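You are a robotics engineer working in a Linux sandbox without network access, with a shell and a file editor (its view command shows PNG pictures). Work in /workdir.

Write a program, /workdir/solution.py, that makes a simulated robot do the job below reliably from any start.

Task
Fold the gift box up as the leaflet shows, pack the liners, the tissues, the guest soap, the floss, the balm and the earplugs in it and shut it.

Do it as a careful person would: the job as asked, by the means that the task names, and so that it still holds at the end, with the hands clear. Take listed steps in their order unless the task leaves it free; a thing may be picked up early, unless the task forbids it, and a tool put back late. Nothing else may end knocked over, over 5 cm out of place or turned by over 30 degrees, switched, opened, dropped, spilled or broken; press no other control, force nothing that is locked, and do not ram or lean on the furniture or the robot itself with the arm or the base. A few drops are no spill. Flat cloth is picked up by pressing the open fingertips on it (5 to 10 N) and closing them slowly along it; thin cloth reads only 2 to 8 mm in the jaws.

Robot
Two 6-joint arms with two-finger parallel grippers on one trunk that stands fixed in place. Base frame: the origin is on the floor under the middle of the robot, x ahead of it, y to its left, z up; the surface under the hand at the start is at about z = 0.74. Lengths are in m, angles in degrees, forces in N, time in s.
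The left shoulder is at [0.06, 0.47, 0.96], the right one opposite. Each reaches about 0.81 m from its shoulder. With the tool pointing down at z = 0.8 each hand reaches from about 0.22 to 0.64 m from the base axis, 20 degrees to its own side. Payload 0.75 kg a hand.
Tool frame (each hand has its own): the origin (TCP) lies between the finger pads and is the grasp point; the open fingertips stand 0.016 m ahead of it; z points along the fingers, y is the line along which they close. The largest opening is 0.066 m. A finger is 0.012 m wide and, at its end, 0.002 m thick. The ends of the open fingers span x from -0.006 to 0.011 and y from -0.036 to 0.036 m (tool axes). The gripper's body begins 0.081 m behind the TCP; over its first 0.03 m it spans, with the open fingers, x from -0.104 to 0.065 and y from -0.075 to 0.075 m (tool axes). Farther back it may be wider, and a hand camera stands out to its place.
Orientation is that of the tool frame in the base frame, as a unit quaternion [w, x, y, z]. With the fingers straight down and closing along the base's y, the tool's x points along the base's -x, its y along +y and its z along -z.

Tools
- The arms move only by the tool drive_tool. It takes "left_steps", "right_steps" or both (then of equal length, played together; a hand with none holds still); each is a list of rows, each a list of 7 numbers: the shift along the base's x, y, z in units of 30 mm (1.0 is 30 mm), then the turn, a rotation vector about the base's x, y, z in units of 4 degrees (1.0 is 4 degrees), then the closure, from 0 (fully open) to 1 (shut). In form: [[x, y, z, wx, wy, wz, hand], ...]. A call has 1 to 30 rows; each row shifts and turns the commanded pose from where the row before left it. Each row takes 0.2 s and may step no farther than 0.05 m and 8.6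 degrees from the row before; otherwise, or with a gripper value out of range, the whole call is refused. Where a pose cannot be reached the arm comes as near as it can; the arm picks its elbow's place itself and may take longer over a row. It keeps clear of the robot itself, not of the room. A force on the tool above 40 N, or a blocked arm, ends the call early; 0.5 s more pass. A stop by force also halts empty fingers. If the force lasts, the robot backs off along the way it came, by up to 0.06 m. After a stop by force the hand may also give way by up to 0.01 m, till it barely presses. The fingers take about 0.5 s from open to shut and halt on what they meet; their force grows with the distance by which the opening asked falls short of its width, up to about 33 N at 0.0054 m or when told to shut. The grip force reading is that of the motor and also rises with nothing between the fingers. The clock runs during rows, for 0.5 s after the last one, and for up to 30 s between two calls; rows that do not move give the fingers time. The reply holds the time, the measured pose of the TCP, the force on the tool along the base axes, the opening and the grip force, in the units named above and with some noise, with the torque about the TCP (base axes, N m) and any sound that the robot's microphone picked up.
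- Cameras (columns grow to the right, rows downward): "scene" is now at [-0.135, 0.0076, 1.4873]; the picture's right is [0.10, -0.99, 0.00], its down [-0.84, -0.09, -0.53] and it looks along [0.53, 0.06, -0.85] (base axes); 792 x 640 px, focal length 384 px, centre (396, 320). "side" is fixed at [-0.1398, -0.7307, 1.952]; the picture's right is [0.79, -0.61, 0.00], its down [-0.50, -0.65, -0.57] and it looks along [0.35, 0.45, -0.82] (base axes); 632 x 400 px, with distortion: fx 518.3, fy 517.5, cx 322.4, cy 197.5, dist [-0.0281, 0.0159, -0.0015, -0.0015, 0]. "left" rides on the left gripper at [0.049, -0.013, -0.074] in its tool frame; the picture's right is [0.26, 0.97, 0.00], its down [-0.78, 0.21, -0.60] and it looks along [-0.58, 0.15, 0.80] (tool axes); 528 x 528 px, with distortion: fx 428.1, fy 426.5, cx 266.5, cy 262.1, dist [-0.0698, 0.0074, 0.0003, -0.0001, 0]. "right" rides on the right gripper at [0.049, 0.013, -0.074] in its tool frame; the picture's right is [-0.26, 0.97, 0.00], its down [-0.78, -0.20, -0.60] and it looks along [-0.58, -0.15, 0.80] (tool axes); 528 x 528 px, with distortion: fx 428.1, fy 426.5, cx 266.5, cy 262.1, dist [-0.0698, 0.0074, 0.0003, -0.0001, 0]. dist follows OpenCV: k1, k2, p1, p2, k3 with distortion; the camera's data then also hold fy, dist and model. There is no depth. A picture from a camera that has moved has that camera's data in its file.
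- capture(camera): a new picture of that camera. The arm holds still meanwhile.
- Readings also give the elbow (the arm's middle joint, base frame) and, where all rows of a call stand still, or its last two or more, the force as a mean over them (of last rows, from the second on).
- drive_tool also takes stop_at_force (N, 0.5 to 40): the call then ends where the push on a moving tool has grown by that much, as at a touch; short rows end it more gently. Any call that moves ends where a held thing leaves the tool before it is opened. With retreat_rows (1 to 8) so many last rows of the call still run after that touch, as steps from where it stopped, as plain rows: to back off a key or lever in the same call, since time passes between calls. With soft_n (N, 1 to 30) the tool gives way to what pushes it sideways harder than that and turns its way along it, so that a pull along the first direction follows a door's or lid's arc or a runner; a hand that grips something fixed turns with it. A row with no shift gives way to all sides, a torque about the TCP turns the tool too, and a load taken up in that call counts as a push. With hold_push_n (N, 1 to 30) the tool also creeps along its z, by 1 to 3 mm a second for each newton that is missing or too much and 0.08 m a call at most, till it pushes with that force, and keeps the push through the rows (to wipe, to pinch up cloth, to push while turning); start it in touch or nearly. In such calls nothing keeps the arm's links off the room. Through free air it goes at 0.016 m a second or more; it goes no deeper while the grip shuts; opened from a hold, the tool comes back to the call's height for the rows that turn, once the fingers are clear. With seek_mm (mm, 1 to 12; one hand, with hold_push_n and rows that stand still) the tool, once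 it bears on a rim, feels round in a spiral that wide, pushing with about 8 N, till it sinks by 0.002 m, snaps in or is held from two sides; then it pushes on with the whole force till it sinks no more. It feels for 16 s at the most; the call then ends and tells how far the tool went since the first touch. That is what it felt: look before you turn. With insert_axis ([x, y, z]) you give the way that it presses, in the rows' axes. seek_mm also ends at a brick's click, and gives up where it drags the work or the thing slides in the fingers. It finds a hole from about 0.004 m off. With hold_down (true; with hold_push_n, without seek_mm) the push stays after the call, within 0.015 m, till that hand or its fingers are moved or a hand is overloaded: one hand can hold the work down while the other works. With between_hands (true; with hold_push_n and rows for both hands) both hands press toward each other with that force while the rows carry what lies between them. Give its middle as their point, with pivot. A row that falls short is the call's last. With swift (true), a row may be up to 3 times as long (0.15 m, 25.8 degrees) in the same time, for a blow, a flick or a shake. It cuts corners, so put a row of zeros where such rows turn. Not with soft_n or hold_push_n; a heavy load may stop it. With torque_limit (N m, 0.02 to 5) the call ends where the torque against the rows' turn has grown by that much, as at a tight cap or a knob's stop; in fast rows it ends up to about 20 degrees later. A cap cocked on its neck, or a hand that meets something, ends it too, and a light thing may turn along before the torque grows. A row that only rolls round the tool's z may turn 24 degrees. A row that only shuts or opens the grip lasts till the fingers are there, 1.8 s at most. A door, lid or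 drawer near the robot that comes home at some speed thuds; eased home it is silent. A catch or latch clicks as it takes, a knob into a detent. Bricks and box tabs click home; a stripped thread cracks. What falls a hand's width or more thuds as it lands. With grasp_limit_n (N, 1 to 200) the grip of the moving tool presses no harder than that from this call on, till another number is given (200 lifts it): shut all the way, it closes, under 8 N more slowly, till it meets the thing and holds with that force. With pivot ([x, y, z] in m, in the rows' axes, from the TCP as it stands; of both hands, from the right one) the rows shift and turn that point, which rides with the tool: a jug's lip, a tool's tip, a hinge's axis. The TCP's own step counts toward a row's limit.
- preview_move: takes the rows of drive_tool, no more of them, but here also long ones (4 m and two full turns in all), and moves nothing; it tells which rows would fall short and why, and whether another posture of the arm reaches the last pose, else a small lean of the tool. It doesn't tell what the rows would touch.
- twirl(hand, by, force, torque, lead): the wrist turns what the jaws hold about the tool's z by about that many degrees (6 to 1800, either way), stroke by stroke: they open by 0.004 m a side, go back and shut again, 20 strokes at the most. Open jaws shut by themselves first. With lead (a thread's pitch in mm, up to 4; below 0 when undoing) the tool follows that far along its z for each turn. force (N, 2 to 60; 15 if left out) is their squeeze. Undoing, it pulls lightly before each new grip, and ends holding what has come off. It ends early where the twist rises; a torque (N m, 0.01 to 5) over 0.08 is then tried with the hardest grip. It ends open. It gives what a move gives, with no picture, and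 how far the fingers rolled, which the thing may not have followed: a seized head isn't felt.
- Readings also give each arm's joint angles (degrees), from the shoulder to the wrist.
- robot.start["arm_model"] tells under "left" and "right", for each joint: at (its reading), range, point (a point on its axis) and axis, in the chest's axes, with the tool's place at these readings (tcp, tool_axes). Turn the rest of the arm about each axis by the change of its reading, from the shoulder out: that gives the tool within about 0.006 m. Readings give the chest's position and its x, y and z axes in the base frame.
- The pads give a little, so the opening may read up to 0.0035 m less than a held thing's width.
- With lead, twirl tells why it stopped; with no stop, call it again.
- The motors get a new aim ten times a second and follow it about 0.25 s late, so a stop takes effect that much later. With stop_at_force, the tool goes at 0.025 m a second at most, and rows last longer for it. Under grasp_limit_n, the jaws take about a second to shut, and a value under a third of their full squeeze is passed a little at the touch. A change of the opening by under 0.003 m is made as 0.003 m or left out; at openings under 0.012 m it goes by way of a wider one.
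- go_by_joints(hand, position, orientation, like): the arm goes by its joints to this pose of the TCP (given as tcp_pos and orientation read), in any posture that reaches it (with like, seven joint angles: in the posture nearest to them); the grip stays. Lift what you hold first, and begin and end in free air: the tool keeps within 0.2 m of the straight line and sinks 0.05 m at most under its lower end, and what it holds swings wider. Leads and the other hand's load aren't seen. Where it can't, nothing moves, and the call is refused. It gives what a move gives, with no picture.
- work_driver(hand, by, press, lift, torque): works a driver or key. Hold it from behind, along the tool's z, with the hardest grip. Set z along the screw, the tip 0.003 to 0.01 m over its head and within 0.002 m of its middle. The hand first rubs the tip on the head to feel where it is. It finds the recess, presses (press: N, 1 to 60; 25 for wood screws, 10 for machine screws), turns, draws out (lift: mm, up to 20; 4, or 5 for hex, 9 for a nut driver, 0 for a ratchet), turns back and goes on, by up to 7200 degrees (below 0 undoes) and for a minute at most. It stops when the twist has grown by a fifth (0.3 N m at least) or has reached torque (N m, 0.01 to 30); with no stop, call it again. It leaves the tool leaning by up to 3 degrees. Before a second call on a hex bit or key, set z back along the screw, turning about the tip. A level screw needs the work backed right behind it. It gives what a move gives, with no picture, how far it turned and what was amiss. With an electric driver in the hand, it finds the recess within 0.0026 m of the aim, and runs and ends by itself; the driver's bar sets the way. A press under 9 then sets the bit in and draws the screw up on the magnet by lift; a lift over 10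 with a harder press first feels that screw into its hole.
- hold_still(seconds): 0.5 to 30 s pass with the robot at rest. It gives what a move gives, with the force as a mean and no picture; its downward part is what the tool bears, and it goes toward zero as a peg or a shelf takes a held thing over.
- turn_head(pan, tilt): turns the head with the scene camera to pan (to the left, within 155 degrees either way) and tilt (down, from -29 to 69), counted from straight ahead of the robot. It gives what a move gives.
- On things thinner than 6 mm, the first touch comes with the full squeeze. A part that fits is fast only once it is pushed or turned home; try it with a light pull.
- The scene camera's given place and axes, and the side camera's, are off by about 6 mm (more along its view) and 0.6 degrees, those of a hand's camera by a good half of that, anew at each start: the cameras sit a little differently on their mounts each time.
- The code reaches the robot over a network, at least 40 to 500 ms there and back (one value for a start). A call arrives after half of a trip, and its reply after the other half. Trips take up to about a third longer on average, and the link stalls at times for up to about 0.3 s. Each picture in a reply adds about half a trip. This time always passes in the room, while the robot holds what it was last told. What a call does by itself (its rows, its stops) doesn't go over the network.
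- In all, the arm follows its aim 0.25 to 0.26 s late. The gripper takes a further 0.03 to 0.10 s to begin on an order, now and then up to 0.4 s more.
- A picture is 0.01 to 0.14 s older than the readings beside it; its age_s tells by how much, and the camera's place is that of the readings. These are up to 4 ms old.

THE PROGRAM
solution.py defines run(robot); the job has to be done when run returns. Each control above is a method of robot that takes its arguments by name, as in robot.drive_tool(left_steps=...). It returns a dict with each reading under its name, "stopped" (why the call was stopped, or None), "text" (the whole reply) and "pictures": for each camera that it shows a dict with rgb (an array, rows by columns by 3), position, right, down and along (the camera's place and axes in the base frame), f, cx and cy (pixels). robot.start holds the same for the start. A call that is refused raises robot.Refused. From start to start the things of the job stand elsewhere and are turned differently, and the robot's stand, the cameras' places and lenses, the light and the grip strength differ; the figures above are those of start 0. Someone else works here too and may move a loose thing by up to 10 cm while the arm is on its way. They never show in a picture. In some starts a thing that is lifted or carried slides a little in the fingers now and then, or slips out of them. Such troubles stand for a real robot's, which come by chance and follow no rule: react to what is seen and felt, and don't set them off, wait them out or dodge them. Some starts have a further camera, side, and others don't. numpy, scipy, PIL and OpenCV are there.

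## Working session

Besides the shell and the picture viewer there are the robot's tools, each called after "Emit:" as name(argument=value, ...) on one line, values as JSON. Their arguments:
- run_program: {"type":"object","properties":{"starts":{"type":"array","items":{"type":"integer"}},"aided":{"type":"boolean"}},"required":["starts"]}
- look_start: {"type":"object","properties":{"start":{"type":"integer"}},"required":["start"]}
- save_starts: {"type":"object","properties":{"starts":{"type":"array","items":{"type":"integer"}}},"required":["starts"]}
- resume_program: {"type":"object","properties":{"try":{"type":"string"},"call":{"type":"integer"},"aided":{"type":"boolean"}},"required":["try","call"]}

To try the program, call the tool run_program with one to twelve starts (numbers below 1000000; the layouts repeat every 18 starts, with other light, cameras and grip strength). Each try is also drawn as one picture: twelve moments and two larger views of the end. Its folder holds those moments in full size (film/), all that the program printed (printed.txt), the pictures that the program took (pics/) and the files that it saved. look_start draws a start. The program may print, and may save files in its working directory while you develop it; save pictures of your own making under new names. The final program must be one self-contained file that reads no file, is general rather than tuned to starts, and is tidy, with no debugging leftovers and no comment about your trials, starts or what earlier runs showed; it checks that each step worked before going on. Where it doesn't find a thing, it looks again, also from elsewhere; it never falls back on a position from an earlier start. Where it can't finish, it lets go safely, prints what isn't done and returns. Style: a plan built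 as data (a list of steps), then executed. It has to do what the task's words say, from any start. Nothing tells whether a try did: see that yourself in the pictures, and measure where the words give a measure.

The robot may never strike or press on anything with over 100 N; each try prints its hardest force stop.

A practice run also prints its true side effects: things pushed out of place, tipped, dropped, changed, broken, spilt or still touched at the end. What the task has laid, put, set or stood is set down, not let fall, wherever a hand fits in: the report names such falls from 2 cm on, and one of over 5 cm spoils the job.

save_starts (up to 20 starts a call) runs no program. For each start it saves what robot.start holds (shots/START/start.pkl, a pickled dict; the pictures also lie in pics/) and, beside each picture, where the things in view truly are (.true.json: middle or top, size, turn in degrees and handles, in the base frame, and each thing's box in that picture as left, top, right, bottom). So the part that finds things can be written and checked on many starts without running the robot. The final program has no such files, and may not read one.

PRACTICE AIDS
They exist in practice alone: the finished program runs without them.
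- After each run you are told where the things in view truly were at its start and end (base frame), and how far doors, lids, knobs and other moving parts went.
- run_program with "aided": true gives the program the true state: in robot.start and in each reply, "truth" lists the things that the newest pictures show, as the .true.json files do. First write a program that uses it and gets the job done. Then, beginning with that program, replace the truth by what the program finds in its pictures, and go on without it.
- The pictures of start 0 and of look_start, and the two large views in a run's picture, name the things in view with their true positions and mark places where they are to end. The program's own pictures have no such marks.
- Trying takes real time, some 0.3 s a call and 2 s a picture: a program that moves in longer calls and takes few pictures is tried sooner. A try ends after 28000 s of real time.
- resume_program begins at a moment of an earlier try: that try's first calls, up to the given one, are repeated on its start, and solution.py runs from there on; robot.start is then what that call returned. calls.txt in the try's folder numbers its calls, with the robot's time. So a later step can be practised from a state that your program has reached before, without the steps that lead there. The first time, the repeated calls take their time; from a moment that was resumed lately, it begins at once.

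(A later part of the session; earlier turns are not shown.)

```bash
cd /workdir && cat src/h_job.py src/i_plan.py
```

```text
# ------------------------------------------------------------------ the job

CLEAR = TABLE + 0.11        # a TCP this high passes over the walls
BRISK = {'step': 0.042, 'swing': 8.0}
TRIES = 3


class Job:
    """What is known of the things on the table, and the work on them."""

    def __init__(self, robot):
        self.body = Body(robot)
        self.robot, self.left, self.right = robot, self.body.left, self.body.right
        self.box = self.tray = None
        self.scene_error = Pose()       # the scene camera's true pose in its given frame
        self.goods = {}
        self.locked = False

    # ---- looking

    def picture(self, arm=None):
        """A picture of a hand's camera, or else of the scene camera, with the camera's true pose."""
        name = arm.name if arm else 'scene'
        picture = Picture(self.robot.capture(camera=name)['pictures'][name])
        if arm:
            picture.arm, picture.joints = arm, arm.refined(arm.joints, picture.given @ arm.drawn_mount.inverse())
            picture.pose = arm.true_pose(picture.joints) @ arm.mount()
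        else:
            picture.pose = picture.given @ self.scene_error
        return picture

    def find_blank(self):
        for pan, tilt in ((-5, 55), (-25, 55), (15, 50)):
            self.body.take(self.robot.turn_head(pan=pan, tilt=tilt))
            picture = self.picture()
            blank, match = search_blank(picture)
            if match > 0.6:
                return blank, picture
        raise Trouble('the flat box is not to be seen')

    def survey(self):
        """Finds the flat box, and learns from views of it how the arms and the cameras truly stand."""
        arms, views, fingers = [self.right, self.left], [], {}
        parks = {arm: Pose((0.33, 0.42 * arm.side, 1.02), DOWN) for arm in arms}
        for arm in arms:
            self.body.send_to(arm, parks[arm])
        blank = first = self.find_blank()[0]
        for arm in arms:
            own = []
            for aim in itertools.islice(survey_aims(arm, blank, own), 14):
                self.move({arm: arm.way_to(aim, TABLE) + [aim] * 2})
                picture = self.picture(arm)
                matches, miss = match_flat(picture, blank, (60, 45, 30, 20, 12, 6, 3, 2)[4 * (len(own) > 1):])
                if miss < 0.4:
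                    own.append(picture)
                    views.append((picture, matches))
                    blank = calibrate(arms, views, blank, fingers)
            self.move({arm: arm.way_to(Aim(parks[arm], OPENING), CLEAR)})
            if len(own) < 5:
                raise Trouble(f'the {arm.name} camera does not make out the box')
            fingers[arm] = (own[0], match_fingers(arm, own))
        blank = calibrate(arms, views, blank, fingers)
        last, scene = self.find_blank()
        if max(np.divide(first.gap(last), (0.009, 4))) > 1 or match_flat(scene, blank, (9, 6, 3, 2))[1] > 0.5:
            raise Trouble('the box was moved')
        self.scene_error = scene.given.inverse() @ scene.pose
        self.box = Box(blank)
        self.find_tray(scene)

    def view(self):
        """Lifts the hands off and has them look at the box from its front and its back."""
        self.lift(self.left, self.right)
        open_lid = 15 < self.box.folds['back'] < 75
        ways = {}
        for arm, heading in ((self.left, -68), (self.right, 112)):
            target = self.box.pose([0, -0.12, 0.05] if open_lid and arm is self.right else [0, 0.01, 0.02])
            ways[arm] = arm.way_to(viewing_aim(arm, target, heading, 0.36), self.height(arm))
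        self.move({arm: way + way[-1:] for arm, way in ways.items()}, **BRISK)

    # ---- moving

    def move(self, ways, **options):
        self.body.move(ways, **options)

    def other(self, arm):
        return self.left if arm is self.right else self.right

    def height(self, arm):
        """How high a TCP has to be to pass over the box. Only the right hand goes beyond its back wall."""
        points = self.box.raised_points()
        if arm is self.left:
            points = points[points[:, 1] > self.box.pose.p[1] - 0.11]
        return max(CLEAR, points[:, 2].max(initial=0) + 0.045)

    def lift(self, *arms):
        """Takes hands straight up, clear of the box, and makes sure where they are told to be."""
        ways = {}
        for arm in arms:
            aim = arm.aim.pushing((0, 0, 0))
            if aim.pose.p[2] < self.height(arm) - 0.005:
                ways[arm] = [(aim.shifted(UP * 0.01), 0.005), aim.shifted(UP * max(0.011, self.height(arm) - aim.pose.p[2]))]
        if ways:
            self.move(ways)
        for arm in arms:
            if not arm.sure:
                self.body.send_to(arm, arm.forward(arm.joints).shifted(UP * 0.015))

    def aside(self, arm):
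        self.move({arm: arm.way_to(Aim(Pose((0.33, self.box.pose.p[1] + 0.44 * arm.side, TABLE + 0.2), DOWN), 0.04), self.height(arm))}, **BRISK)

    def press(self, arm, aim, force, height=CLEAR):
        self.move({arm: arm.way_to(aim, height) + [(aim.shifted(UP * 0.01), 0.02), (aim, 0.004), aim.shifted(-UP * MM).pushing(-UP * force)]}, **BRISK)

    def hold(self, arm, spots, way, boxes=()):
        """Presses the box down at one of the spots, out of the way that the other hand will go."""
        card = np.vstack([box.raised_points() for box in (self.box, *boxes)])
        self.press(arm, holding_aim(arm, [(self.box.pose([x * MM, y * MM, CARD]), gap * MM) for x, y, gap in spots], way, card), 18)

    def pinch(self, arm, grip, force=0.0):
        """Closes the fingers on a wall and bears down on it."""
        shut = grip.opened(0)
        self.move({arm: arm.way_to(grip, self.height(arm)) + [(grip, 0.015)] + [shut] * 4 + [shut.pushing(-UP * force)]}, grasp_limit_n=200, **BRISK)

    def unpinch(self, arm, gap=0.032):
        aim = arm.aim.pushing((0, 0, 0))
        self.move({arm: [aim] + [aim.opened(gap)] * 3 + [aim.opened(gap).shifted(UP * 0.05)]})

    def against(self, worker, way, **options):
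        """Moves one hand while the other, which holds the box, pushes against it."""
        holder = self.other(worker)
        rest = holder.aim.pushing(holder.aim.push * UP)
        counter = [rest.pushing(rest.push - 0.7 * aim_of(leg).push * [1, 1, 0]) for leg in way]
        self.move({worker: way, holder: counter}, **options)

    def approach(self, arm, way, height=None):
        self.move({arm: arm.way_to(aim_of(way[0]), height or self.height(arm))}, **BRISK)

    def work(self, arm, way, height=CLEAR, **options):
        self.approach(arm, way, height)
        self.against(arm, way, **options)

    def bring(self, x, y):
        """Slides the box over the table to where the next fold is within reach, unless it is there."""
        goal = on_table(x, y, 0)
        for attempt in range(TRIES + 1):
            distance, angle = self.box.pose.gap(goal)
            flat = self.box.folds['front'] < 8
            skew = angle > 4 + attempt and (flat or self.locked)
            if distance < 0.01 + 0.003 * attempt and not skew:
                return
            if attempt == TRIES:
                raise Trouble('the box does not slide')
            if self.locked:
                self.carry(goal)
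            elif skew:
                self.drag(goal)
            else:
                self.slide(Pose(goal.p, self.box.pose.R))
            self.see()

    def drag(self, goal):
        """Turns and slides the box with a fingertip on each end."""
        ways = {}
        for arm, along in ((self.left, 0.15), (self.right, -0.17)):
            spot = rot_z(np.clip(-yaw_of(self.box.pose) / 2, -25, 25)) @ [0, along, CARD]
            start, end = self.box.pose(spot), goal(spot)
            R = reaching_axes(arm, max(start, end, key=lambda point: np.linalg.norm(point - arm.shoulder)), 6)
            self.press(arm, fingertip_at(start, R), 8)
            ways[arm] = [fingertip_at(self.box.pose.toward(goal, share)(spot) - UP * MM, R, push=3 * unit(end - start) - 8 * UP)
                         for share in (0.1, 0.4, 0.7, 1.0, 1.0)]
        self.move(ways, step=0.01)
        self.box = Box(goal, self.box.folds)

    def slide(self, goal):
        """Slides the box under a hand that presses on its floor."""
        arm, shift = self.right, goal.p - self.box.pose.p
        self.aside(self.left)
        self.hold(arm, [(0, -20, 60), (0, -45, 50), (0, -55, 35)], [self.left.aim])
        start = arm.aim.pushing(-UP * 11)
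        self.move({arm: [start] + [start.shifted(shift).pushing(start.push + 4 * unit(shift))] * 3}, step=0.01)
        self.box = Box(goal, self.box.folds)

    def carry(self, goal):
        """Slides the box by its far side."""
        arm = self.right
        self.aside(self.left)
        self.pinch(arm, side_grip(self.box, arm, 1, 0, -10))
        self.move({arm: [Aim(goal @ self.box.pose.inverse() @ arm.aim.pose, 0, unit(goal.p - self.box.pose.p))] * 2}, step=0.012)
        self.unpinch(arm)
        self.box = Box(goal, self.box.folds)

    def beside_tray(self, room, nearest):
        """The y of a box that has so much room toward the tray."""
        return min(nearest, self.tray(block_points(TRAY_SIZE, 1))[:, 1].min() - room)

    # ---- folding

    def pry_side(self, s):
        self.bring(0.372 - 0.043 * s, -0.23)
        touch, flick = pry_ways(self.box, s)
        self.hold(self.left, [(-s * 10, 62, 60), (-s * 40, 102, 60)], touch + flick)
        self.work(self.right, touch)
        across = self.box.pose.R[:, 0]
        for way in (flick[:2], flick):
            miss = across * (across @ (self.right.pose.p - flick[0].pose.p))
            self.against(self.right, [aim.shifted(miss) for aim in way])
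        self.see({'side' + SIGN[s]: (0, 8, 40)})

    def fold_side(self, s):
        self.bring(0.372 - 0.043 * s, -0.23)
        way = side_way(self.box, s)
        self.hold(self.left, [(-s * 40, 102, 60), (-s * 55, 158, 60)], way)
        self.work(self.right, way)
        self.see({'side' + SIGN[s]: (0, 86, 100), 'front ear' + SIGN[s]: (-25, -10, 5), 'back ear' + SIGN[s]: (-25, -10, 5)})

    def fold_ear(self, end, s):
        self.bring(0.372, -0.225)
        name = end + ' ear' + SIGN[s]
        fold = ear_way(self.box, self.right, end, s) if self.box.folds[name] < 58 else []
        squeeze = squeeze_way(self.box, end, s)
        self.hold(self.left, [(0, 55, 60), (-s * 30, 102, 60)] if end == 'back' else [(-s * 55, 158, 60), (-s * 72, 165, 35)], fold + squeeze)
        if fold:
            self.work(self.right, fold)
        self.work(self.right, squeeze, TABLE + 0.08, grasp_limit_n=15)
        self.see({name: (-20, 86, 125), 'side' + SIGN[s]: (55, 78, 95)})

    def raise_front(self):
        self.bring(0.372, -0.225)
        up, down = tilt_ways(self.box, self.right)
        crease = Crease(self.box, 'front')
        boxes = [Box(about(crease.origin, crease.axis, -angle) @ self.box.pose, {**self.box.folds, 'front': angle}) for angle in (25, 50, 64)]
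        self.hold(self.left, [(0, 106, 24)], up, boxes)
        self.work(self.right, up, grasp_limit_n=200)
        self.lift(self.left)
        self.aside(self.left)
        self.move({self.right: down})
        self.see({'front': (0, 28, 45), 'side+': (70, 88, 95)})

    def curl_top(self):
        way = curl_way(self.box)
        self.aside(self.left)
        self.approach(self.right, way)
        self.move({self.right: way})
        self.see({'front': (5, 20, 45), 'rim': (0, 56, 85)})

    def lock_front(self):
        self.bring(0.33, self.beside_tray(0.113, -0.13))
        left, right, pose, heard = self.left, self.right, self.box.pose, self.body.clicks
        self.press(right, fingertip_at(pose([0, -0.045, CARD]), hand_axes(pose.R[:, 0], -pose.R[:, 1] * 28), gap=0.04), 14)
        lean, up, down = lock_ways(self.box)
        self.work(left, lean, self.height(left))
        rest = right.aim.pushing(right.aim.push * UP)
        self.move({left: up + down, right: [rest] * len(up) + [rest.pushing(-UP * force) for force in (11, 7, 3)]}, grasp_limit_n=8)
        self.squeeze_walls()
        self.move({left: [left.aim.opened(0.016)] * 4 + [left.aim.opened(0.03), left.aim.opened(0.03).shifted(UP * 0.07)]})
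        if self.body.clicks == heard and self.squeezed:
            self.press(left, fingertip_at(pose([0, 0.0695, 0.054]), hand_axes(pose.R[:, 0], -pose.R[:, 0] * 20)), 10, TABLE + 0.08)
        self.locked = self.body.clicks > heard
        self.see({'front': (20, 90, 95), 'rim': (40, 85, 110), 'inner': (0, 95, 115), 'side+': (70, 90, 95), 'side-': (70, 90, 95)})

    def squeeze_walls(self):
        """Works the inner wall's tabs over the floor to their slots. The pads cling to the card, so it goes by stages."""
        arm = self.left
        for stage in range(8):
            gap = arm.gap
            if stage:
                self.move({arm: [arm.aim.opened(gap + 0.003)] * 2 + [astride_aim(self.box, gap + 0.003)] * 2})
            rolls = np.linspace(0, 8 if gap > 0.02 else 4, 5)
            self.move({arm: [astride_aim(self.box, max(gap - 0.003 * k, 0.009), roll).opened(0) for k, roll in enumerate(rolls)]}, grasp_limit_n=200)
            self.squeezed = arm.gap < 0.012
            if self.squeezed and gap - arm.gap < 0.002:
                return

    def back_grip(self, along=-0.02):
        self.bring(0.397, self.beside_tray(0.113, -0.13))
        return side_grip(self.box, self.left, -1, along, 30)

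    def raise_back(self):
        tip, take, held, swing = raise_ways(self.box, self.back_grip())
        self.move({self.left: self.left.way_to(aim_of(tip[0]), CLEAR) + tip, self.right: self.right.way_to(take[0], CLEAR)}, grasp_limit_n=200)
        self.move({self.right: take})
        self.move({self.left: held, self.right: swing})
        self.unpinch(self.left)
        self.see({'back': (0, 32, 55)})

    def bend(self, ways):
        """One hand holds the box by a side while the other bends a part of the lid."""
        self.approach(self.right, ways[0])
        for way in ways:
            self.move({self.right: way})
        self.unpinch(self.left)

    def fold_wing(self, s):
        self.pinch(self.left, self.back_grip(), 8)
        self.bend(wing_ways(self.box, s))
        self.see({'wing' + SIGN[s]: (0, 86, 105)})

    def fold_flap(self):
        self.pinch(self.left, self.back_grip(0.04), 8)
        self.bend(flap_ways(self.box))
        self.see({'flap': (-20, 73, 95)})

    # ---- packing

    def pack(self, name):
        arm, good = self.left, GOODS[name]
        self.bring(0.325, self.beside_tray(0.1, -0.11))
        self.aside(self.right)
        self.find_goods()
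        others = [pose(block_points(GOODS[other].size)) for other, pose in self.goods.items() if other != name]
        limit = max(0.52, self.tray(block_points(TRAY_SIZE, 1))[:, 0].max() + 0.02)
        take, put = carrying_aims(arm, name, self.goods[name], self.box.pose @ Pose(good.place), np.vstack([self.box.raised_points(), *others]), limit)
        hover = take.backed(0.06).opened(OPENING)
        self.move({arm: arm.way_to(hover, hover.pose.p[2] + 0.02) + [hover] * 2})
        take = Aim(self.moved_since(name) @ take.pose, take.gap)
        shut, put_shut = take.opened(0), put.opened(0)
        self.move({arm: [take.backed(0.05), take.backed(0.035), (take, 0.012), take] + [shut] * 6}, grasp_limit_n=18)
        self.check_grip(name)
        self.move({arm: [(shut.shifted(UP * 0.02), 0.01)] + arm.way_to(put_shut, TABLE + 0.095)})
        self.check_grip(name)
        self.move({arm: [(put_shut.shifted(UP * 0.01), 0.015), (put_shut.pushing(-UP * 2), 0.005), put_shut.pushing(-UP * 2)]})
        self.move({arm: [put] * 4 + [(put.backed(0.03), 0.01), put.backed(0.07)]}, grasp_limit_n=200)
        self.goods[name] = self.box.pose @ Pose(good.place)
        self.see()

    def check_grip(self, name):
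        if not -0.006 < self.left.gap - GOODS[name].size[0] < 0.011:
            raise Trouble(f'the {name} is not in the fingers')

    def shut(self):
        left, right, grip = self.left, self.right, front_grip(self.box)
        self.pinch(left, grip, 6)
        lift, pinch, lower, free = shut_ways(self.box)
        self.approach(right, lift)
        self.move({right: lift})
        self.move({right: pinch})
        forward = self.box.pose.R[:, 1]
        self.move({left: [grip.opened(0)] + [grip] * 3 + [grip.shifted(UP * 0.04 + forward * 0.005), grip.shifted(UP * 0.08 + forward * 0.28)]})
        self.move({right: lower})
        self.move({right: free})
        self.box = self.box.changed({'back': 90, 'lid': 90, 'flap': 90})
        self.see({'back': (25, 90, 95), 'lid': (0, 90, 98), 'flap': (30, 88, 100)})

    def recover(self):
        """After a mishap: lets go, draws the hands back, and looks at everything afresh."""
        if self.box is None:
            return
        for arm in (self.left, self.right):
            self.body.start_afresh(arm)
            if arm.aim.pose.p[2] < self.height(arm):
                loose = arm.aim.opened(min(arm.gap + 0.02, OPENING))
                self.move({arm: [loose] * 3 + [(loose.backed(0.05), 0.01)]}, grasp_limit_n=200)
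        self.see({name: (-20, angle, 125) for name, angle in self.box.folds.items() if name != 'floor'})


# ----------------------------------------------------------------- the plan

Step = namedtuple('Step', 'words action arguments done')


def folded(**ranges):
    return lambda job: all(low <= job.box.folds[name] <= high for name, (low, high) in ranges.items())


def make_plan():
    plan = [Step('find the box and the tray', Job.survey, (), lambda job: job.tray is not None)]
    ends = ((1, 'far'), (-1, 'near'))
    for s, end in ends:
        plan += [Step(f'lift the {end} side off the table', Job.pry_side, (s,), folded(**{'side' + SIGN[s]: (4, 110)})),
                 Step(f'fold the {end} side up', Job.fold_side, (s,), folded(**{'side' + SIGN[s]: (72, 110)}))]
    plan += [Step(f'fold the {end} {wall} ear in', Job.fold_ear, (wall, s), folded(**{f'{wall} ear' + SIGN[s]: (80, 125)}))
             for wall in ('back', 'front') for s, end in ends]
    plan += [Step('bend the front wall up', Job.raise_front, (), folded(front=(17, 100))),
             Step('fold the wall top over', Job.curl_top, (), folded(rim=(35, 120))),
             Step('press the inner wall down till its tabs click', Job.lock_front, (), lambda job: job.locked),
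             Step('bend the back wall up', Job.raise_back, (), folded(back=(20, 100)))]
    plan += [Step(f'fold the {end} wing in', Job.fold_wing, (s,), folded(**{'wing' + SIGN[s]: (81, 110)})) for s, end in ends]
    plan += [Step('fold the flap in', Job.fold_flap, (), folded(flap=(62, 110)))]
    plan += [Step(f'pack the {name}', Job.pack, (name,), lambda job, name=name: job.is_packed(name)) for name in GOODS]
    plan += [Step('shut the lid', Job.shut, (), folded(back=(84, 96), lid=(85, 96)))]
    return plan


def carry_out(job, step):
    """Works at a step till it is seen to be done. Tells whether it is."""
    for _ in range(TRIES):
        if step.done(job):
            return True
        try:
            step.action(job, *step.arguments)
        except (Trouble, job.robot.Refused) as trouble:
            print(f'{step.words}: {trouble}')
            job.recover()
    return step.done(job)
```

```bash
cd /workdir && cat src/a_geometry.py src/b_arms.py src/e_hands.py
```

```text
import itertools
import re
from collections import namedtuple

import cv2
import numpy as np
from scipy.ndimage import gaussian_filter, map_coordinates
from scipy.optimize import least_squares
from scipy.spatial import cKDTree
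from scipy.spatial.transform import Rotation

# ---------------------------------------------------------------- geometry

MM = 1e-3
TABLE = 0.74
UP = np.array([0.0, 0.0, 1.0])
DOWN = np.diag([-1.0, 1.0, -1.0])


class Trouble(Exception):
    """A step did not work and could not be put right."""


def unit(v):
    v = np.asarray(v, float)
    return v / (np.linalg.norm(v, axis=-1, keepdims=True) + 1e-12)


def turn(axis, degrees):
    """Rotation matrix about a unit axis."""
    x, y, z = axis
    c, s = np.cos(np.radians(degrees)), np.sin(np.radians(degrees))
    k = 1 - c
    return np.array([[c + x * x * k, x * y * k - z * s, x * z * k + y * s],
                     [x * y * k + z * s, c + y * y * k, y * z * k - x * s],
                     [x * z * k - y * s, y * z * k + x * s, c + z * z * k]])


def rot_x(degrees):
    return turn((1, 0, 0), degrees)


def rot_y(degrees):
    return turn((0, 1, 0), degrees)


def rot_z(degrees):
    return turn((0, 0, 1), degrees)


def from_vector(degrees):
    size = float(np.linalg.norm(degrees))
    return turn(np.asarray(degrees) / size, size) if size > 1e-12 else np.eye(3)


def to_vector(matrix):
    return Rotation.from_matrix(matrix).as_rotvec(degrees=True)


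def wrap(degrees, period=360.0):
    return (degrees + period / 2) % period - period / 2


def span(first, last, step):
    return np.linspace(first, last, int(np.ceil(abs(last - first) / step)) + 1)


class Pose:
    """A frame: its origin p and its axes, the columns of R."""

    def __init__(self, p=(0, 0, 0), R=None):
        self.p = np.array(p, float)
        self.R = np.eye(3) if R is None else np.array(R, float)

    def __matmul__(self, other):
        return Pose(self.p + self.R @ other.p, self.R @ other.R)

    def __call__(self, points):
        return np.asarray(points, float) @ self.R.T + self.p

    def inverse(self):
        return Pose(-self.R.T @ self.p, self.R.T)

    def shifted(self, by):
        return Pose(self.p + by, self.R)

    def toward(self, other, share):
        swing = to_vector(other.R @ self.R.T)
        return Pose(self.p + share * (other.p - self.p), from_vector(share * swing) @ self.R)

    def gap(self, other):
        """Distance and angle to another frame."""
        return np.linalg.norm(other.p - self.p), np.linalg.norm(to_vector(other.R @ self.R.T))


def about(point, axis, degrees):
    """The motion that turns about a line."""
    R = turn(axis, degrees)
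    return Pose(np.asarray(point) - R @ point, R)


def on_table(x, y, yaw):
    return Pose((x, y, TABLE), rot_z(yaw))


def yaw_of(pose):
    return np.degrees(np.arctan2(pose.R[1, 0], pose.R[0, 0]))


# -------------------------------------------------------------------- arms

UPPER_ARM = np.array([0.0596, 0.0, 0.3])
FOREARM, WRIST_TO_TCP = 0.3, 0.1998
JOINT_RANGE = np.array([[-175, 175], [-104, 70], [2, 178], [-175, 175], [-105, 126], [-175, 175]])
SAG = np.array([0.0, 0.21, 0.09, 1.1, 0.9, 0.0])           # degrees per N m of gravity load
FRICTION = np.array([0.19, 0.38, 0.42, 0.22, 0.28, 0.2])   # dead band in degrees, unloaded
FRICTION_PER_LOAD = np.array([0.0, 0.12, 0.0, 0.0, 0.0, 0.0])
FLEX = np.array([0.0, 0.0, 0.0, 0.25, 0.3, 0.0])           # unread bending, degrees per N m
YIELD = np.array([0.37, 0.22, 0.12, 0.65, 0.5, 1.0])       # degrees per N m that the hand exerts
OPENING = 0.066
FINGERTIP = np.array([2.6, 33.1, 16.5]) * MM               # middle of an open finger's end


class Aim:
    """What a hand is to do: its pose, the gap of its fingers, and the force with which it pushes."""

    def __init__(self, pose, gap, push=(0, 0, 0)):
        self.pose, self.gap, self.push = pose, gap, np.array(push, float)

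    def toward(self, other, share):
        return Aim(self.pose.toward(other.pose, share), other.gap, self.push + share * (other.push - self.push))

    def shifted(self, by):
        return Aim(self.pose.shifted(by), self.gap, self.push)

    def backed(self, distance):
        return self.shifted(-distance * self.pose.R[:, 2])

    def pushing(self, push):
        return Aim(self.pose, self.gap, push)

    def opened(self, gap):
        return Aim(self.pose, gap, self.push)

    def rows_to(self, other, step, swing):
        distance, angle = self.pose.gap(other.pose)
        return max(1, int(np.ceil(max(distance / step, angle / swing, np.linalg.norm(other.push - self.push) / 4) - 1e-6)))


class Arm:
    """One arm's kinematics, the errors of its readings, and what it was last told."""

    def __init__(self, name):
        self.name = name
        self.side = s = 1 if name == 'left' else -1
        self.shoulder = np.array([0.06, 0.47 * s, 0.96])
        axes = [[0.2558 * s, 0.9667, 0], [-0.7755, 0.2052 * s, -0.597], [-0.5771, 0.1526 * s, 0.8023]]
        self.drawn_mount = Pose((0.0485, -0.0129 * s, -0.0741), Rotation.from_matrix(np.transpose(axes)).as_matrix())
        self.errors = np.zeros(17)      # joint offsets; camera turn and shift; base shift and tilt (degrees, mm)
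        self.joints = np.zeros(6)       # as last read
        self.told = Pose()              # the commanded pose, in the robot's own terms
        self.sure = False               # whether that pose is known exactly
        self.aim = Aim(Pose(), OPENING)
        self.meant = np.zeros(6)        # joint angles that the last command was to bring about
        self.drift = np.zeros(6)        # the way each joint last moved
        self.gap = OPENING
        self.force = np.zeros(3)

    def chain(self, q):
        """Points on the joints' axes, the axes, and the tool's pose."""
        s = self.side
        R = rot_z(-s * q[0])
        axes = [np.array([0, 0, -s]), R[:, 1], R[:, 1]]
        R = R @ rot_y(q[1])
        elbow = self.shoulder + R @ UPPER_ARM
        R = R @ rot_y(q[2])
        wrist = elbow + FOREARM * R[:, 2]
        axes.append(-s * R[:, 2])
        R = R @ rot_z(-s * q[3])
        axes.append(R[:, 1])
        R = R @ rot_y(q[4]) @ rot_z(-s * q[5])
        axes.append(-s * R[:, 2])
        points = np.array([self.shoulder, self.shoulder, elbow, wrist, wrist, wrist])
        return points, np.array(axes), Pose(wrist + WRIST_TO_TCP * R[:, 2], R)

    def forward(self, q):
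        return self.chain(q)[2]

    def inverse(self, pose):
        """Elbow-up joint angles for a pose; a pose out of reach gives the stretched arm."""
        s = self.side
        w = pose.p - WRIST_TO_TCP * pose.R[:, 2] - self.shoulder
        a, b = np.linalg.norm(UPPER_ARM), FOREARM
        d = min(np.linalg.norm(w), a + b - 1e-6)
        heading = np.degrees(np.arctan2(w[1], w[0]))
        upper = np.arctan2(np.hypot(w[0], w[1]), w[2]) - np.arccos((a * a + d * d - b * b) / (2 * a * d))
        fore = np.degrees(upper + np.pi - np.arccos((a * a + b * b - d * d) / (2 * a * b)))
        lift = np.degrees(upper - np.arctan2(UPPER_ARM[0], UPPER_ARM[2]))
        M = (rot_z(heading) @ rot_y(fore)).T @ pose.R
        roll = np.degrees(np.arctan2(M[1, 2], M[0, 2]))
        bend = np.degrees(np.arccos(np.clip(M[2, 2], -1, 1)))
        spin = np.degrees(np.arctan2(M[2, 1], -M[2, 0]))
        return np.array([-s * heading, lift, fore - lift, -s * roll, bend, -s * spin])

    def slack(self, pose):
        """How much farther the arm could stretch at this pose."""
        wrist = pose.p - WRIST_TO_TCP * pose.R[:, 2]
        return np.linalg.norm(UPPER_ARM) + FOREARM - np.linalg.norm(wrist - self.shoulder)

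    def loads(self, q):
        """Gravity's torque on each joint."""
        points, axes, tool = self.chain(q)
        shoulder, elbow, wrist = points[1], points[2], points[3]
        places = np.array([0.3 * shoulder + 0.7 * elbow, 0.65 * elbow + 0.35 * wrist, 0.15 * elbow + 0.85 * wrist,
                           wrist + 0.05 * tool.R[:, 2], wrist + 0.115 * tool.R[:, 2]])
        weights = 9.81 * np.array([0.79, 0.32, 0.41, 0.115, 0.55])
        torques = np.zeros(6)
        for j in range(1, 6):
            lever = weights[j - 1:] @ (places[j - 1:] - points[j])
            torques[j] = axes[j][1] * lever[0] - axes[j][0] * lever[1]
        return torques

    def true_pose(self, q, errors=None):
        errors = self.errors if errors is None else errors
        return self.base(errors) @ self.forward(q + errors[:6] + FLEX * self.loads(q))

    def base(self, errors):
        return Pose(self.shoulder + errors[12:15] * MM, from_vector([*errors[15:], 0])) @ Pose(-self.shoulder)

    def mount(self, errors=None):
        errors = self.errors if errors is None else errors
        return Pose(self.drawn_mount.p + errors[9:12] * MM, from_vector(errors[6:9]) @ self.drawn_mount.R)

    def joints_for(self, pose):
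        """The readings at which the tool truly has this pose."""
        q = self.inverse(self.base(self.errors).inverse() @ pose)
        return q - self.errors[:6] - FLEX * self.loads(q)

    def reaches(self, pose, margin=2.0):
        q = self.joints_for(pose)
        inside = np.all(q > JOINT_RANGE[:, 0] + margin) and np.all(q < JOINT_RANGE[:, 1] - margin)
        return bool(inside and self.slack(pose) > 0.004 and q[2] > 20 and q[4] > 5)

    def follows(self, aims):
        """Whether the arm can go through these aims without turning its wrist over."""
        rolls = [self.joints_for(aim.pose)[5] for aim in aims]
        return all(self.reaches(aim.pose) for aim in aims) and np.abs(np.diff(rolls)).max(initial=0) < 90

    @property
    def pose(self):
        return self.true_pose(self.joints)

    def command_for(self, aim):
        """The command that brings an aim about against sag, friction and the arm's give."""
        q = self.joints_for(aim.pose)
        moves = np.abs(q - self.meant) > 0.03
        self.drift = np.where(moves, np.sign(q - self.meant), self.drift)
        self.meant = np.where(moves, q, self.meant)
        load = self.loads(q)
        points, axes, tool = self.chain(q)
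        effort = np.cross(axes, tool(FINGERTIP * [1, 0, 1]) - points) @ aim.push
        return self.forward(q + self.drift * (FRICTION + FRICTION_PER_LOAD * np.abs(load)) - SAG * load + YIELD * effort)

    def way_to(self, aim, height):
        """A way through free air to a place over an aim, with the TCP no lower than a height."""
        start, end = [Aim(Pose([*a.pose.p[:2], max(a.pose.p[2], height)], a.pose.R), a.gap) for a in (self.aim, aim)]
        first, last = self.joints_for(start.pose), self.joints_for(end.pose)
        shares = np.linspace(0, 1, int(np.abs(last - first)[3:].max() > 70) * 4 + 2)[1:-1]
        between = [Aim(Pose(start.toward(end, share).pose.p, self.true_pose(first + share * (last - first)).R), end.gap) for share in shares]
        return [start] * int(start.pose.p[2] > self.aim.pose.p[2] + MM) + between + [end]

    def read(self, reply):
        w, x, y, z = reply[self.name + '_orientation']
        pose = Pose(reply[self.name + '_tcp_pos'], Rotation.from_quat([x, y, z, w]).as_matrix())
        self.joints = self.refined(np.delete(np.array(reply[self.name + '_joint angles'], float), 2), pose)
        self.gap = reply[self.name + '_finger_gap']
        self.force = np.array(reply[self.name + '_wrist_force'], float)

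    def refined(self, q, pose):
        """Joint angles near q that give the tool's reading, which has more digits than theirs."""
        for _ in range(2):
            points, axes, tool = self.chain(q)
            jacobian = np.vstack([np.cross(axes, tool.p - points).T * np.pi / 180 / MM, axes.T * 2])
            miss = np.r_[(pose.p - tool.p) / MM, to_vector(pose.R @ tool.R.T) * 2]
            q = q + np.linalg.solve(jacobian.T @ jacobian + 0.01 * np.eye(6), jacobian.T @ miss)
        return q


class Body:
    """Moves both arms through true poses."""

    def __init__(self, robot):
        self.robot = robot
        self.arms = {name: Arm(name) for name in ('left', 'right')}
        self.left, self.right = self.arms['left'], self.arms['right']
        self.reply, self.stops, self.clicks = None, [], 0
        self.take(robot.start)

    def take(self, reply):
        self.reply = reply
        self.clicks += reply.get('text', '').count('click')
        for arm in self.arms.values():
            arm.read(reply)
        return reply

    def send_to(self, arm, pose):
        """A move by the joints, after which the commanded pose is known exactly."""
        x, y, z, w = Rotation.from_matrix(pose.R).as_quat()
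        self.take(self.robot.go_by_joints(hand=arm.name, position=[float(v) for v in pose.p],
                                          orientation=[float(v) for v in (w, x, y, z)]))
        arm.told, arm.sure = pose, True
        self.start_afresh(arm)

    @staticmethod
    def start_afresh(arm):
        arm.aim, arm.meant, arm.drift = Aim(arm.pose, arm.aim.gap), arm.joints.copy(), np.zeros(6)

    def move(self, ways, step=0.03, swing=6.5, **options):
        """Takes the hands through their aims side by side. An aim may be given as (aim, step) for its own pace."""
        stages, last = [], {arm: arm.aim for arm in ways}
        for i in range(max(len(way) for way in ways.values())):
            legs = {}
            for arm, way in ways.items():
                aim = way[i] if i < len(way) else last[arm]
                legs[arm] = (last[arm], *(aim if isinstance(aim, tuple) else (aim, step)))
            count = max(start.rows_to(end, pace, swing) for start, end, pace in legs.values())
            stages += [{arm: start.toward(end, k / count) for arm, (start, end, _) in legs.items()} for k in range(1, count + 1)]
            last = stages[-1]
        for _ in range(4):
            stages = self.play(stages, options)
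            if not stages:
                return
        raise Trouble('the card keeps slipping from the fingers')

    def play(self, stages, options):
        """Drives through the stages. Gives those that are left where the fingers merely lost touch with something."""
        rows, owners = {arm: [] for arm in stages[0]}, []
        for i, stage in enumerate(stages):
            owners += [i] * self.add_rows(rows, stage)
        for begin in range(0, len(owners), 30):
            reply = self.take(self.robot.drive_tool(**{arm.name + '_steps': rows[arm][begin:begin + 30] for arm in rows}, **options))
            why = reply['stopped'] or next((line for line in reply['text'].splitlines() if 'out of reach' in line), None)
            if why:
                self.stops.append(why)
                for arm in rows:
                    arm.told, arm.sure = arm.forward(arm.joints), False
                row = re.search(r'row (\d+)', why)
                if not row or 'left the tool' not in why:
                    raise Trouble('an arm was stopped: ' + why)
                return stages[owners[min(begin + int(row.group(1)) - 1, len(owners) - 1)]:]
        return []

    @staticmethod
    def add_rows(rows, aims):
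        commands = {arm: arm.command_for(aim) for arm, aim in aims.items()}
        count = max(int(max(np.divide(arm.told.gap(command), (0.048, 8.4)))) + 1 for arm, command in commands.items())
        for arm, command in commands.items():
            shift = (command.p - arm.told.p) / 0.03 / count
            swing = to_vector(command.R @ arm.told.R.T) / 4 / count
            closure = np.clip(1 - aims[arm].gap / OPENING, 0, 1)
            rows[arm] += [[float(v) for v in (*shift, *swing, closure)]] * count
            arm.told, arm.aim = command, aims[arm]
        return count

# ------------------------------------------------------------ hand postures

TIP_WIDTH, TIP_THICKNESS = 9.6 * MM, 2 * MM


def hand_axes(closing, lean=(0, 0, 0)):
    """Tool axes: closing along a level direction, the wrist leaning by a level vector of so many degrees."""
    closing = unit(closing)
    upright = np.array([np.cross(closing, -UP), closing, -UP]).T
    return from_vector(np.cross(UP, lean)) @ upright


def fingertip_at(point, R, finger=0, gap=0.0, push=(0, 0, 0), flank=0):
    """The aim that has a finger's end over a point, its lowest corner level with it.

    finger is +1 or -1 along the tool's y, flank likewise along its x; 0 means the middle."""
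    middle = R @ [FINGERTIP[0] + flank * TIP_WIDTH / 2, finger * gap / 2, FINGERTIP[2]]
    drop = (abs(R[2, 0]) + flank * R[2, 0]) * TIP_WIDTH / 2 + max(0.0, -R[2, 1] * finger if finger else abs(R[2, 1])) * TIP_THICKNESS
    return Aim(Pose(np.asarray(point) - middle + UP * drop, R), gap, push)


def reaching_axes(arm, point, least=0.0, swing=0.0, flip=1, closing=None):
    """Tool axes that lean toward the arm's shoulder, or so many degrees beside it, just enough to reach a point."""
    inward = rot_z(swing) @ unit((arm.shoulder - point) * [1, 1, 0])
    for lean in np.arange(least, 50.0, 1.5):
        R = hand_axes(flip * (np.cross(inward, UP) if closing is None else closing), inward * lean)
        pose = fingertip_at(point, R).pose
        if arm.slack(pose) > 0.02 and arm.joints_for(pose)[1] < JOINT_RANGE[1, 1] - 3:
            break
    return R


# The gripper's rail, depth camera, hand camera and wrist, as ranges along the tool's axes.
GRIPPER = np.array([[[-25, 25], [-75, 75], [-111, -81]], [[-104, 0], [-25, 25], [-140, -81]],
                    [[0, 65], [-30, 30], [-110, -62]], [[-35, 35], [-45, 45], [-230, -111]]]) * MM
GRIPPER_POINTS = np.vstack([np.stack(np.meshgrid(*[span(*extent, 0.015) for extent in part]), -1).reshape(-1, 3) for part in GRIPPER])
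DECK_FRONT, DECK_TOP = 0.18, 0.833


def hand_points(aim):
    """Points all over a gripper and its fingers."""
    fingers = [[x, s * (aim.gap / 2 + y), FINGERTIP[2] - h] for h in np.arange(0, 0.098, 0.008) for s in (1, -1)
               for x in (max(-0.002 - 0.371 * h, -0.018), min(0.0074 + 0.2 * h, 0.018)) for y in (0, TIP_THICKNESS + 0.43 * h)]
    return aim.pose(np.vstack([GRIPPER_POINTS, fingers]))


def deck_clearance(points):
    return np.hypot(np.maximum(points[:, 0] - DECK_FRONT, 0), np.maximum(points[:, 2] - DECK_TOP, 0)).min()


def aim_of(leg):
    return leg[0] if isinstance(leg, tuple) else leg


def holding_aim(arm, spots, other_way, card):
    """Of the ways to press with both fingertips on one of the spots, each given with the widest gap
    that it allows, one that keeps clear of the other hand and the raised card."""
    other = cKDTree(np.vstack([hand_points(aim_of(leg)) for leg in other_way]))
    card = cKDTree(card) if len(card) else other
    best = (-np.inf, None)
    for rank, (spot, gap) in enumerate(spots):
        for swing, flip, least in itertools.product((0, -15, 15, -30, 30, -50, 50), (1, -1), (12, 24, 36)):
            aim = fingertip_at(spot, reaching_axes(arm, spot, least, swing, flip), gap=gap)
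            if not arm.follows([aim, aim.shifted(UP * 0.09)]):
                continue
            points = hand_points(aim)
            room = min(other.query(points, distance_upper_bound=0.04)[0].min() / 0.035,
                       card.query(np.vstack([points, points + UP * 0.03]), distance_upper_bound=0.02)[0].min() / 0.013,
                       deck_clearance(points) / 0.015, (points[:len(GRIPPER_POINTS), 2].min() - TABLE) / 0.025, 1.0)
            score = room - 0.03 * rank - 0.0005 * abs(swing) - 0.02 * (flip < 0) - 0.001 * least
            if score > best[0]:
                best = (score, aim)
    if best[0] < 0:
        raise Trouble('the box cannot be held where it lies')
    return best[1]


def viewing_aim(arm, target, heading, distance, slant=28):
    """The aim at which a hand's camera sees a point just past the open fingertips, as steeply as the arm's reach allows."""
    level = rot_z(heading) @ [1, 0, 0]
    right = np.cross(UP, level)
    for slant in np.arange(slant, 75, 2.0):
        along = turn(right, -slant) @ -UP
        camera = Pose(target - distance * (turn(right, -9) @ along), np.array([right, np.cross(along, right), along]).T)
        pose = camera @ arm.mount().inverse()
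        if arm.slack(pose) > 0.015 and arm.reaches(pose):
            break
    return Aim(pose, OPENING)


def survey_aims(arm, blank, pictures, count=7):
    """Well-spread postures from which a hand's camera sees the flat blank, till there are pictures enough."""
    chance = np.random.default_rng(1)
    for _ in range(20000):
        R = from_vector(np.r_[chance.uniform(-40, 40, 2), 0]) @ rot_z(chance.uniform(-90, 90) - arm.side * 30) @ DOWN
        camera = Pose(R=R) @ arm.mount()
        target = blank([chance.uniform(-0.07, 0.07), chance.uniform(0.05, 0.13), 0])
        aim = Aim(Pose(target - camera.R[:, 2] * (chance.uniform(0.2, 0.33) if len(pictures) > 1 else 0.34) - camera.p, R), OPENING)
        tcp, wrist, q = aim.pose.p, aim.backed(WRIST_TO_TCP).pose.p, arm.inverse(aim.pose)
        easy = q[2] > 35 and abs(q[3]) < 70 and 25 < q[4] < 112 and abs(q[5]) < 130
        free = tcp[2] > TABLE + 0.09 and 0.28 < tcp[0] < 0.47 and 0.27 < wrist[0] < 0.5
        if camera.R[2, 2] < -0.65 and easy and free and arm.reaches(aim.pose) and deck_clearance(hand_points(aim)) > 0.035:
            yield aim
        if len(pictures) >= count:
            return
```

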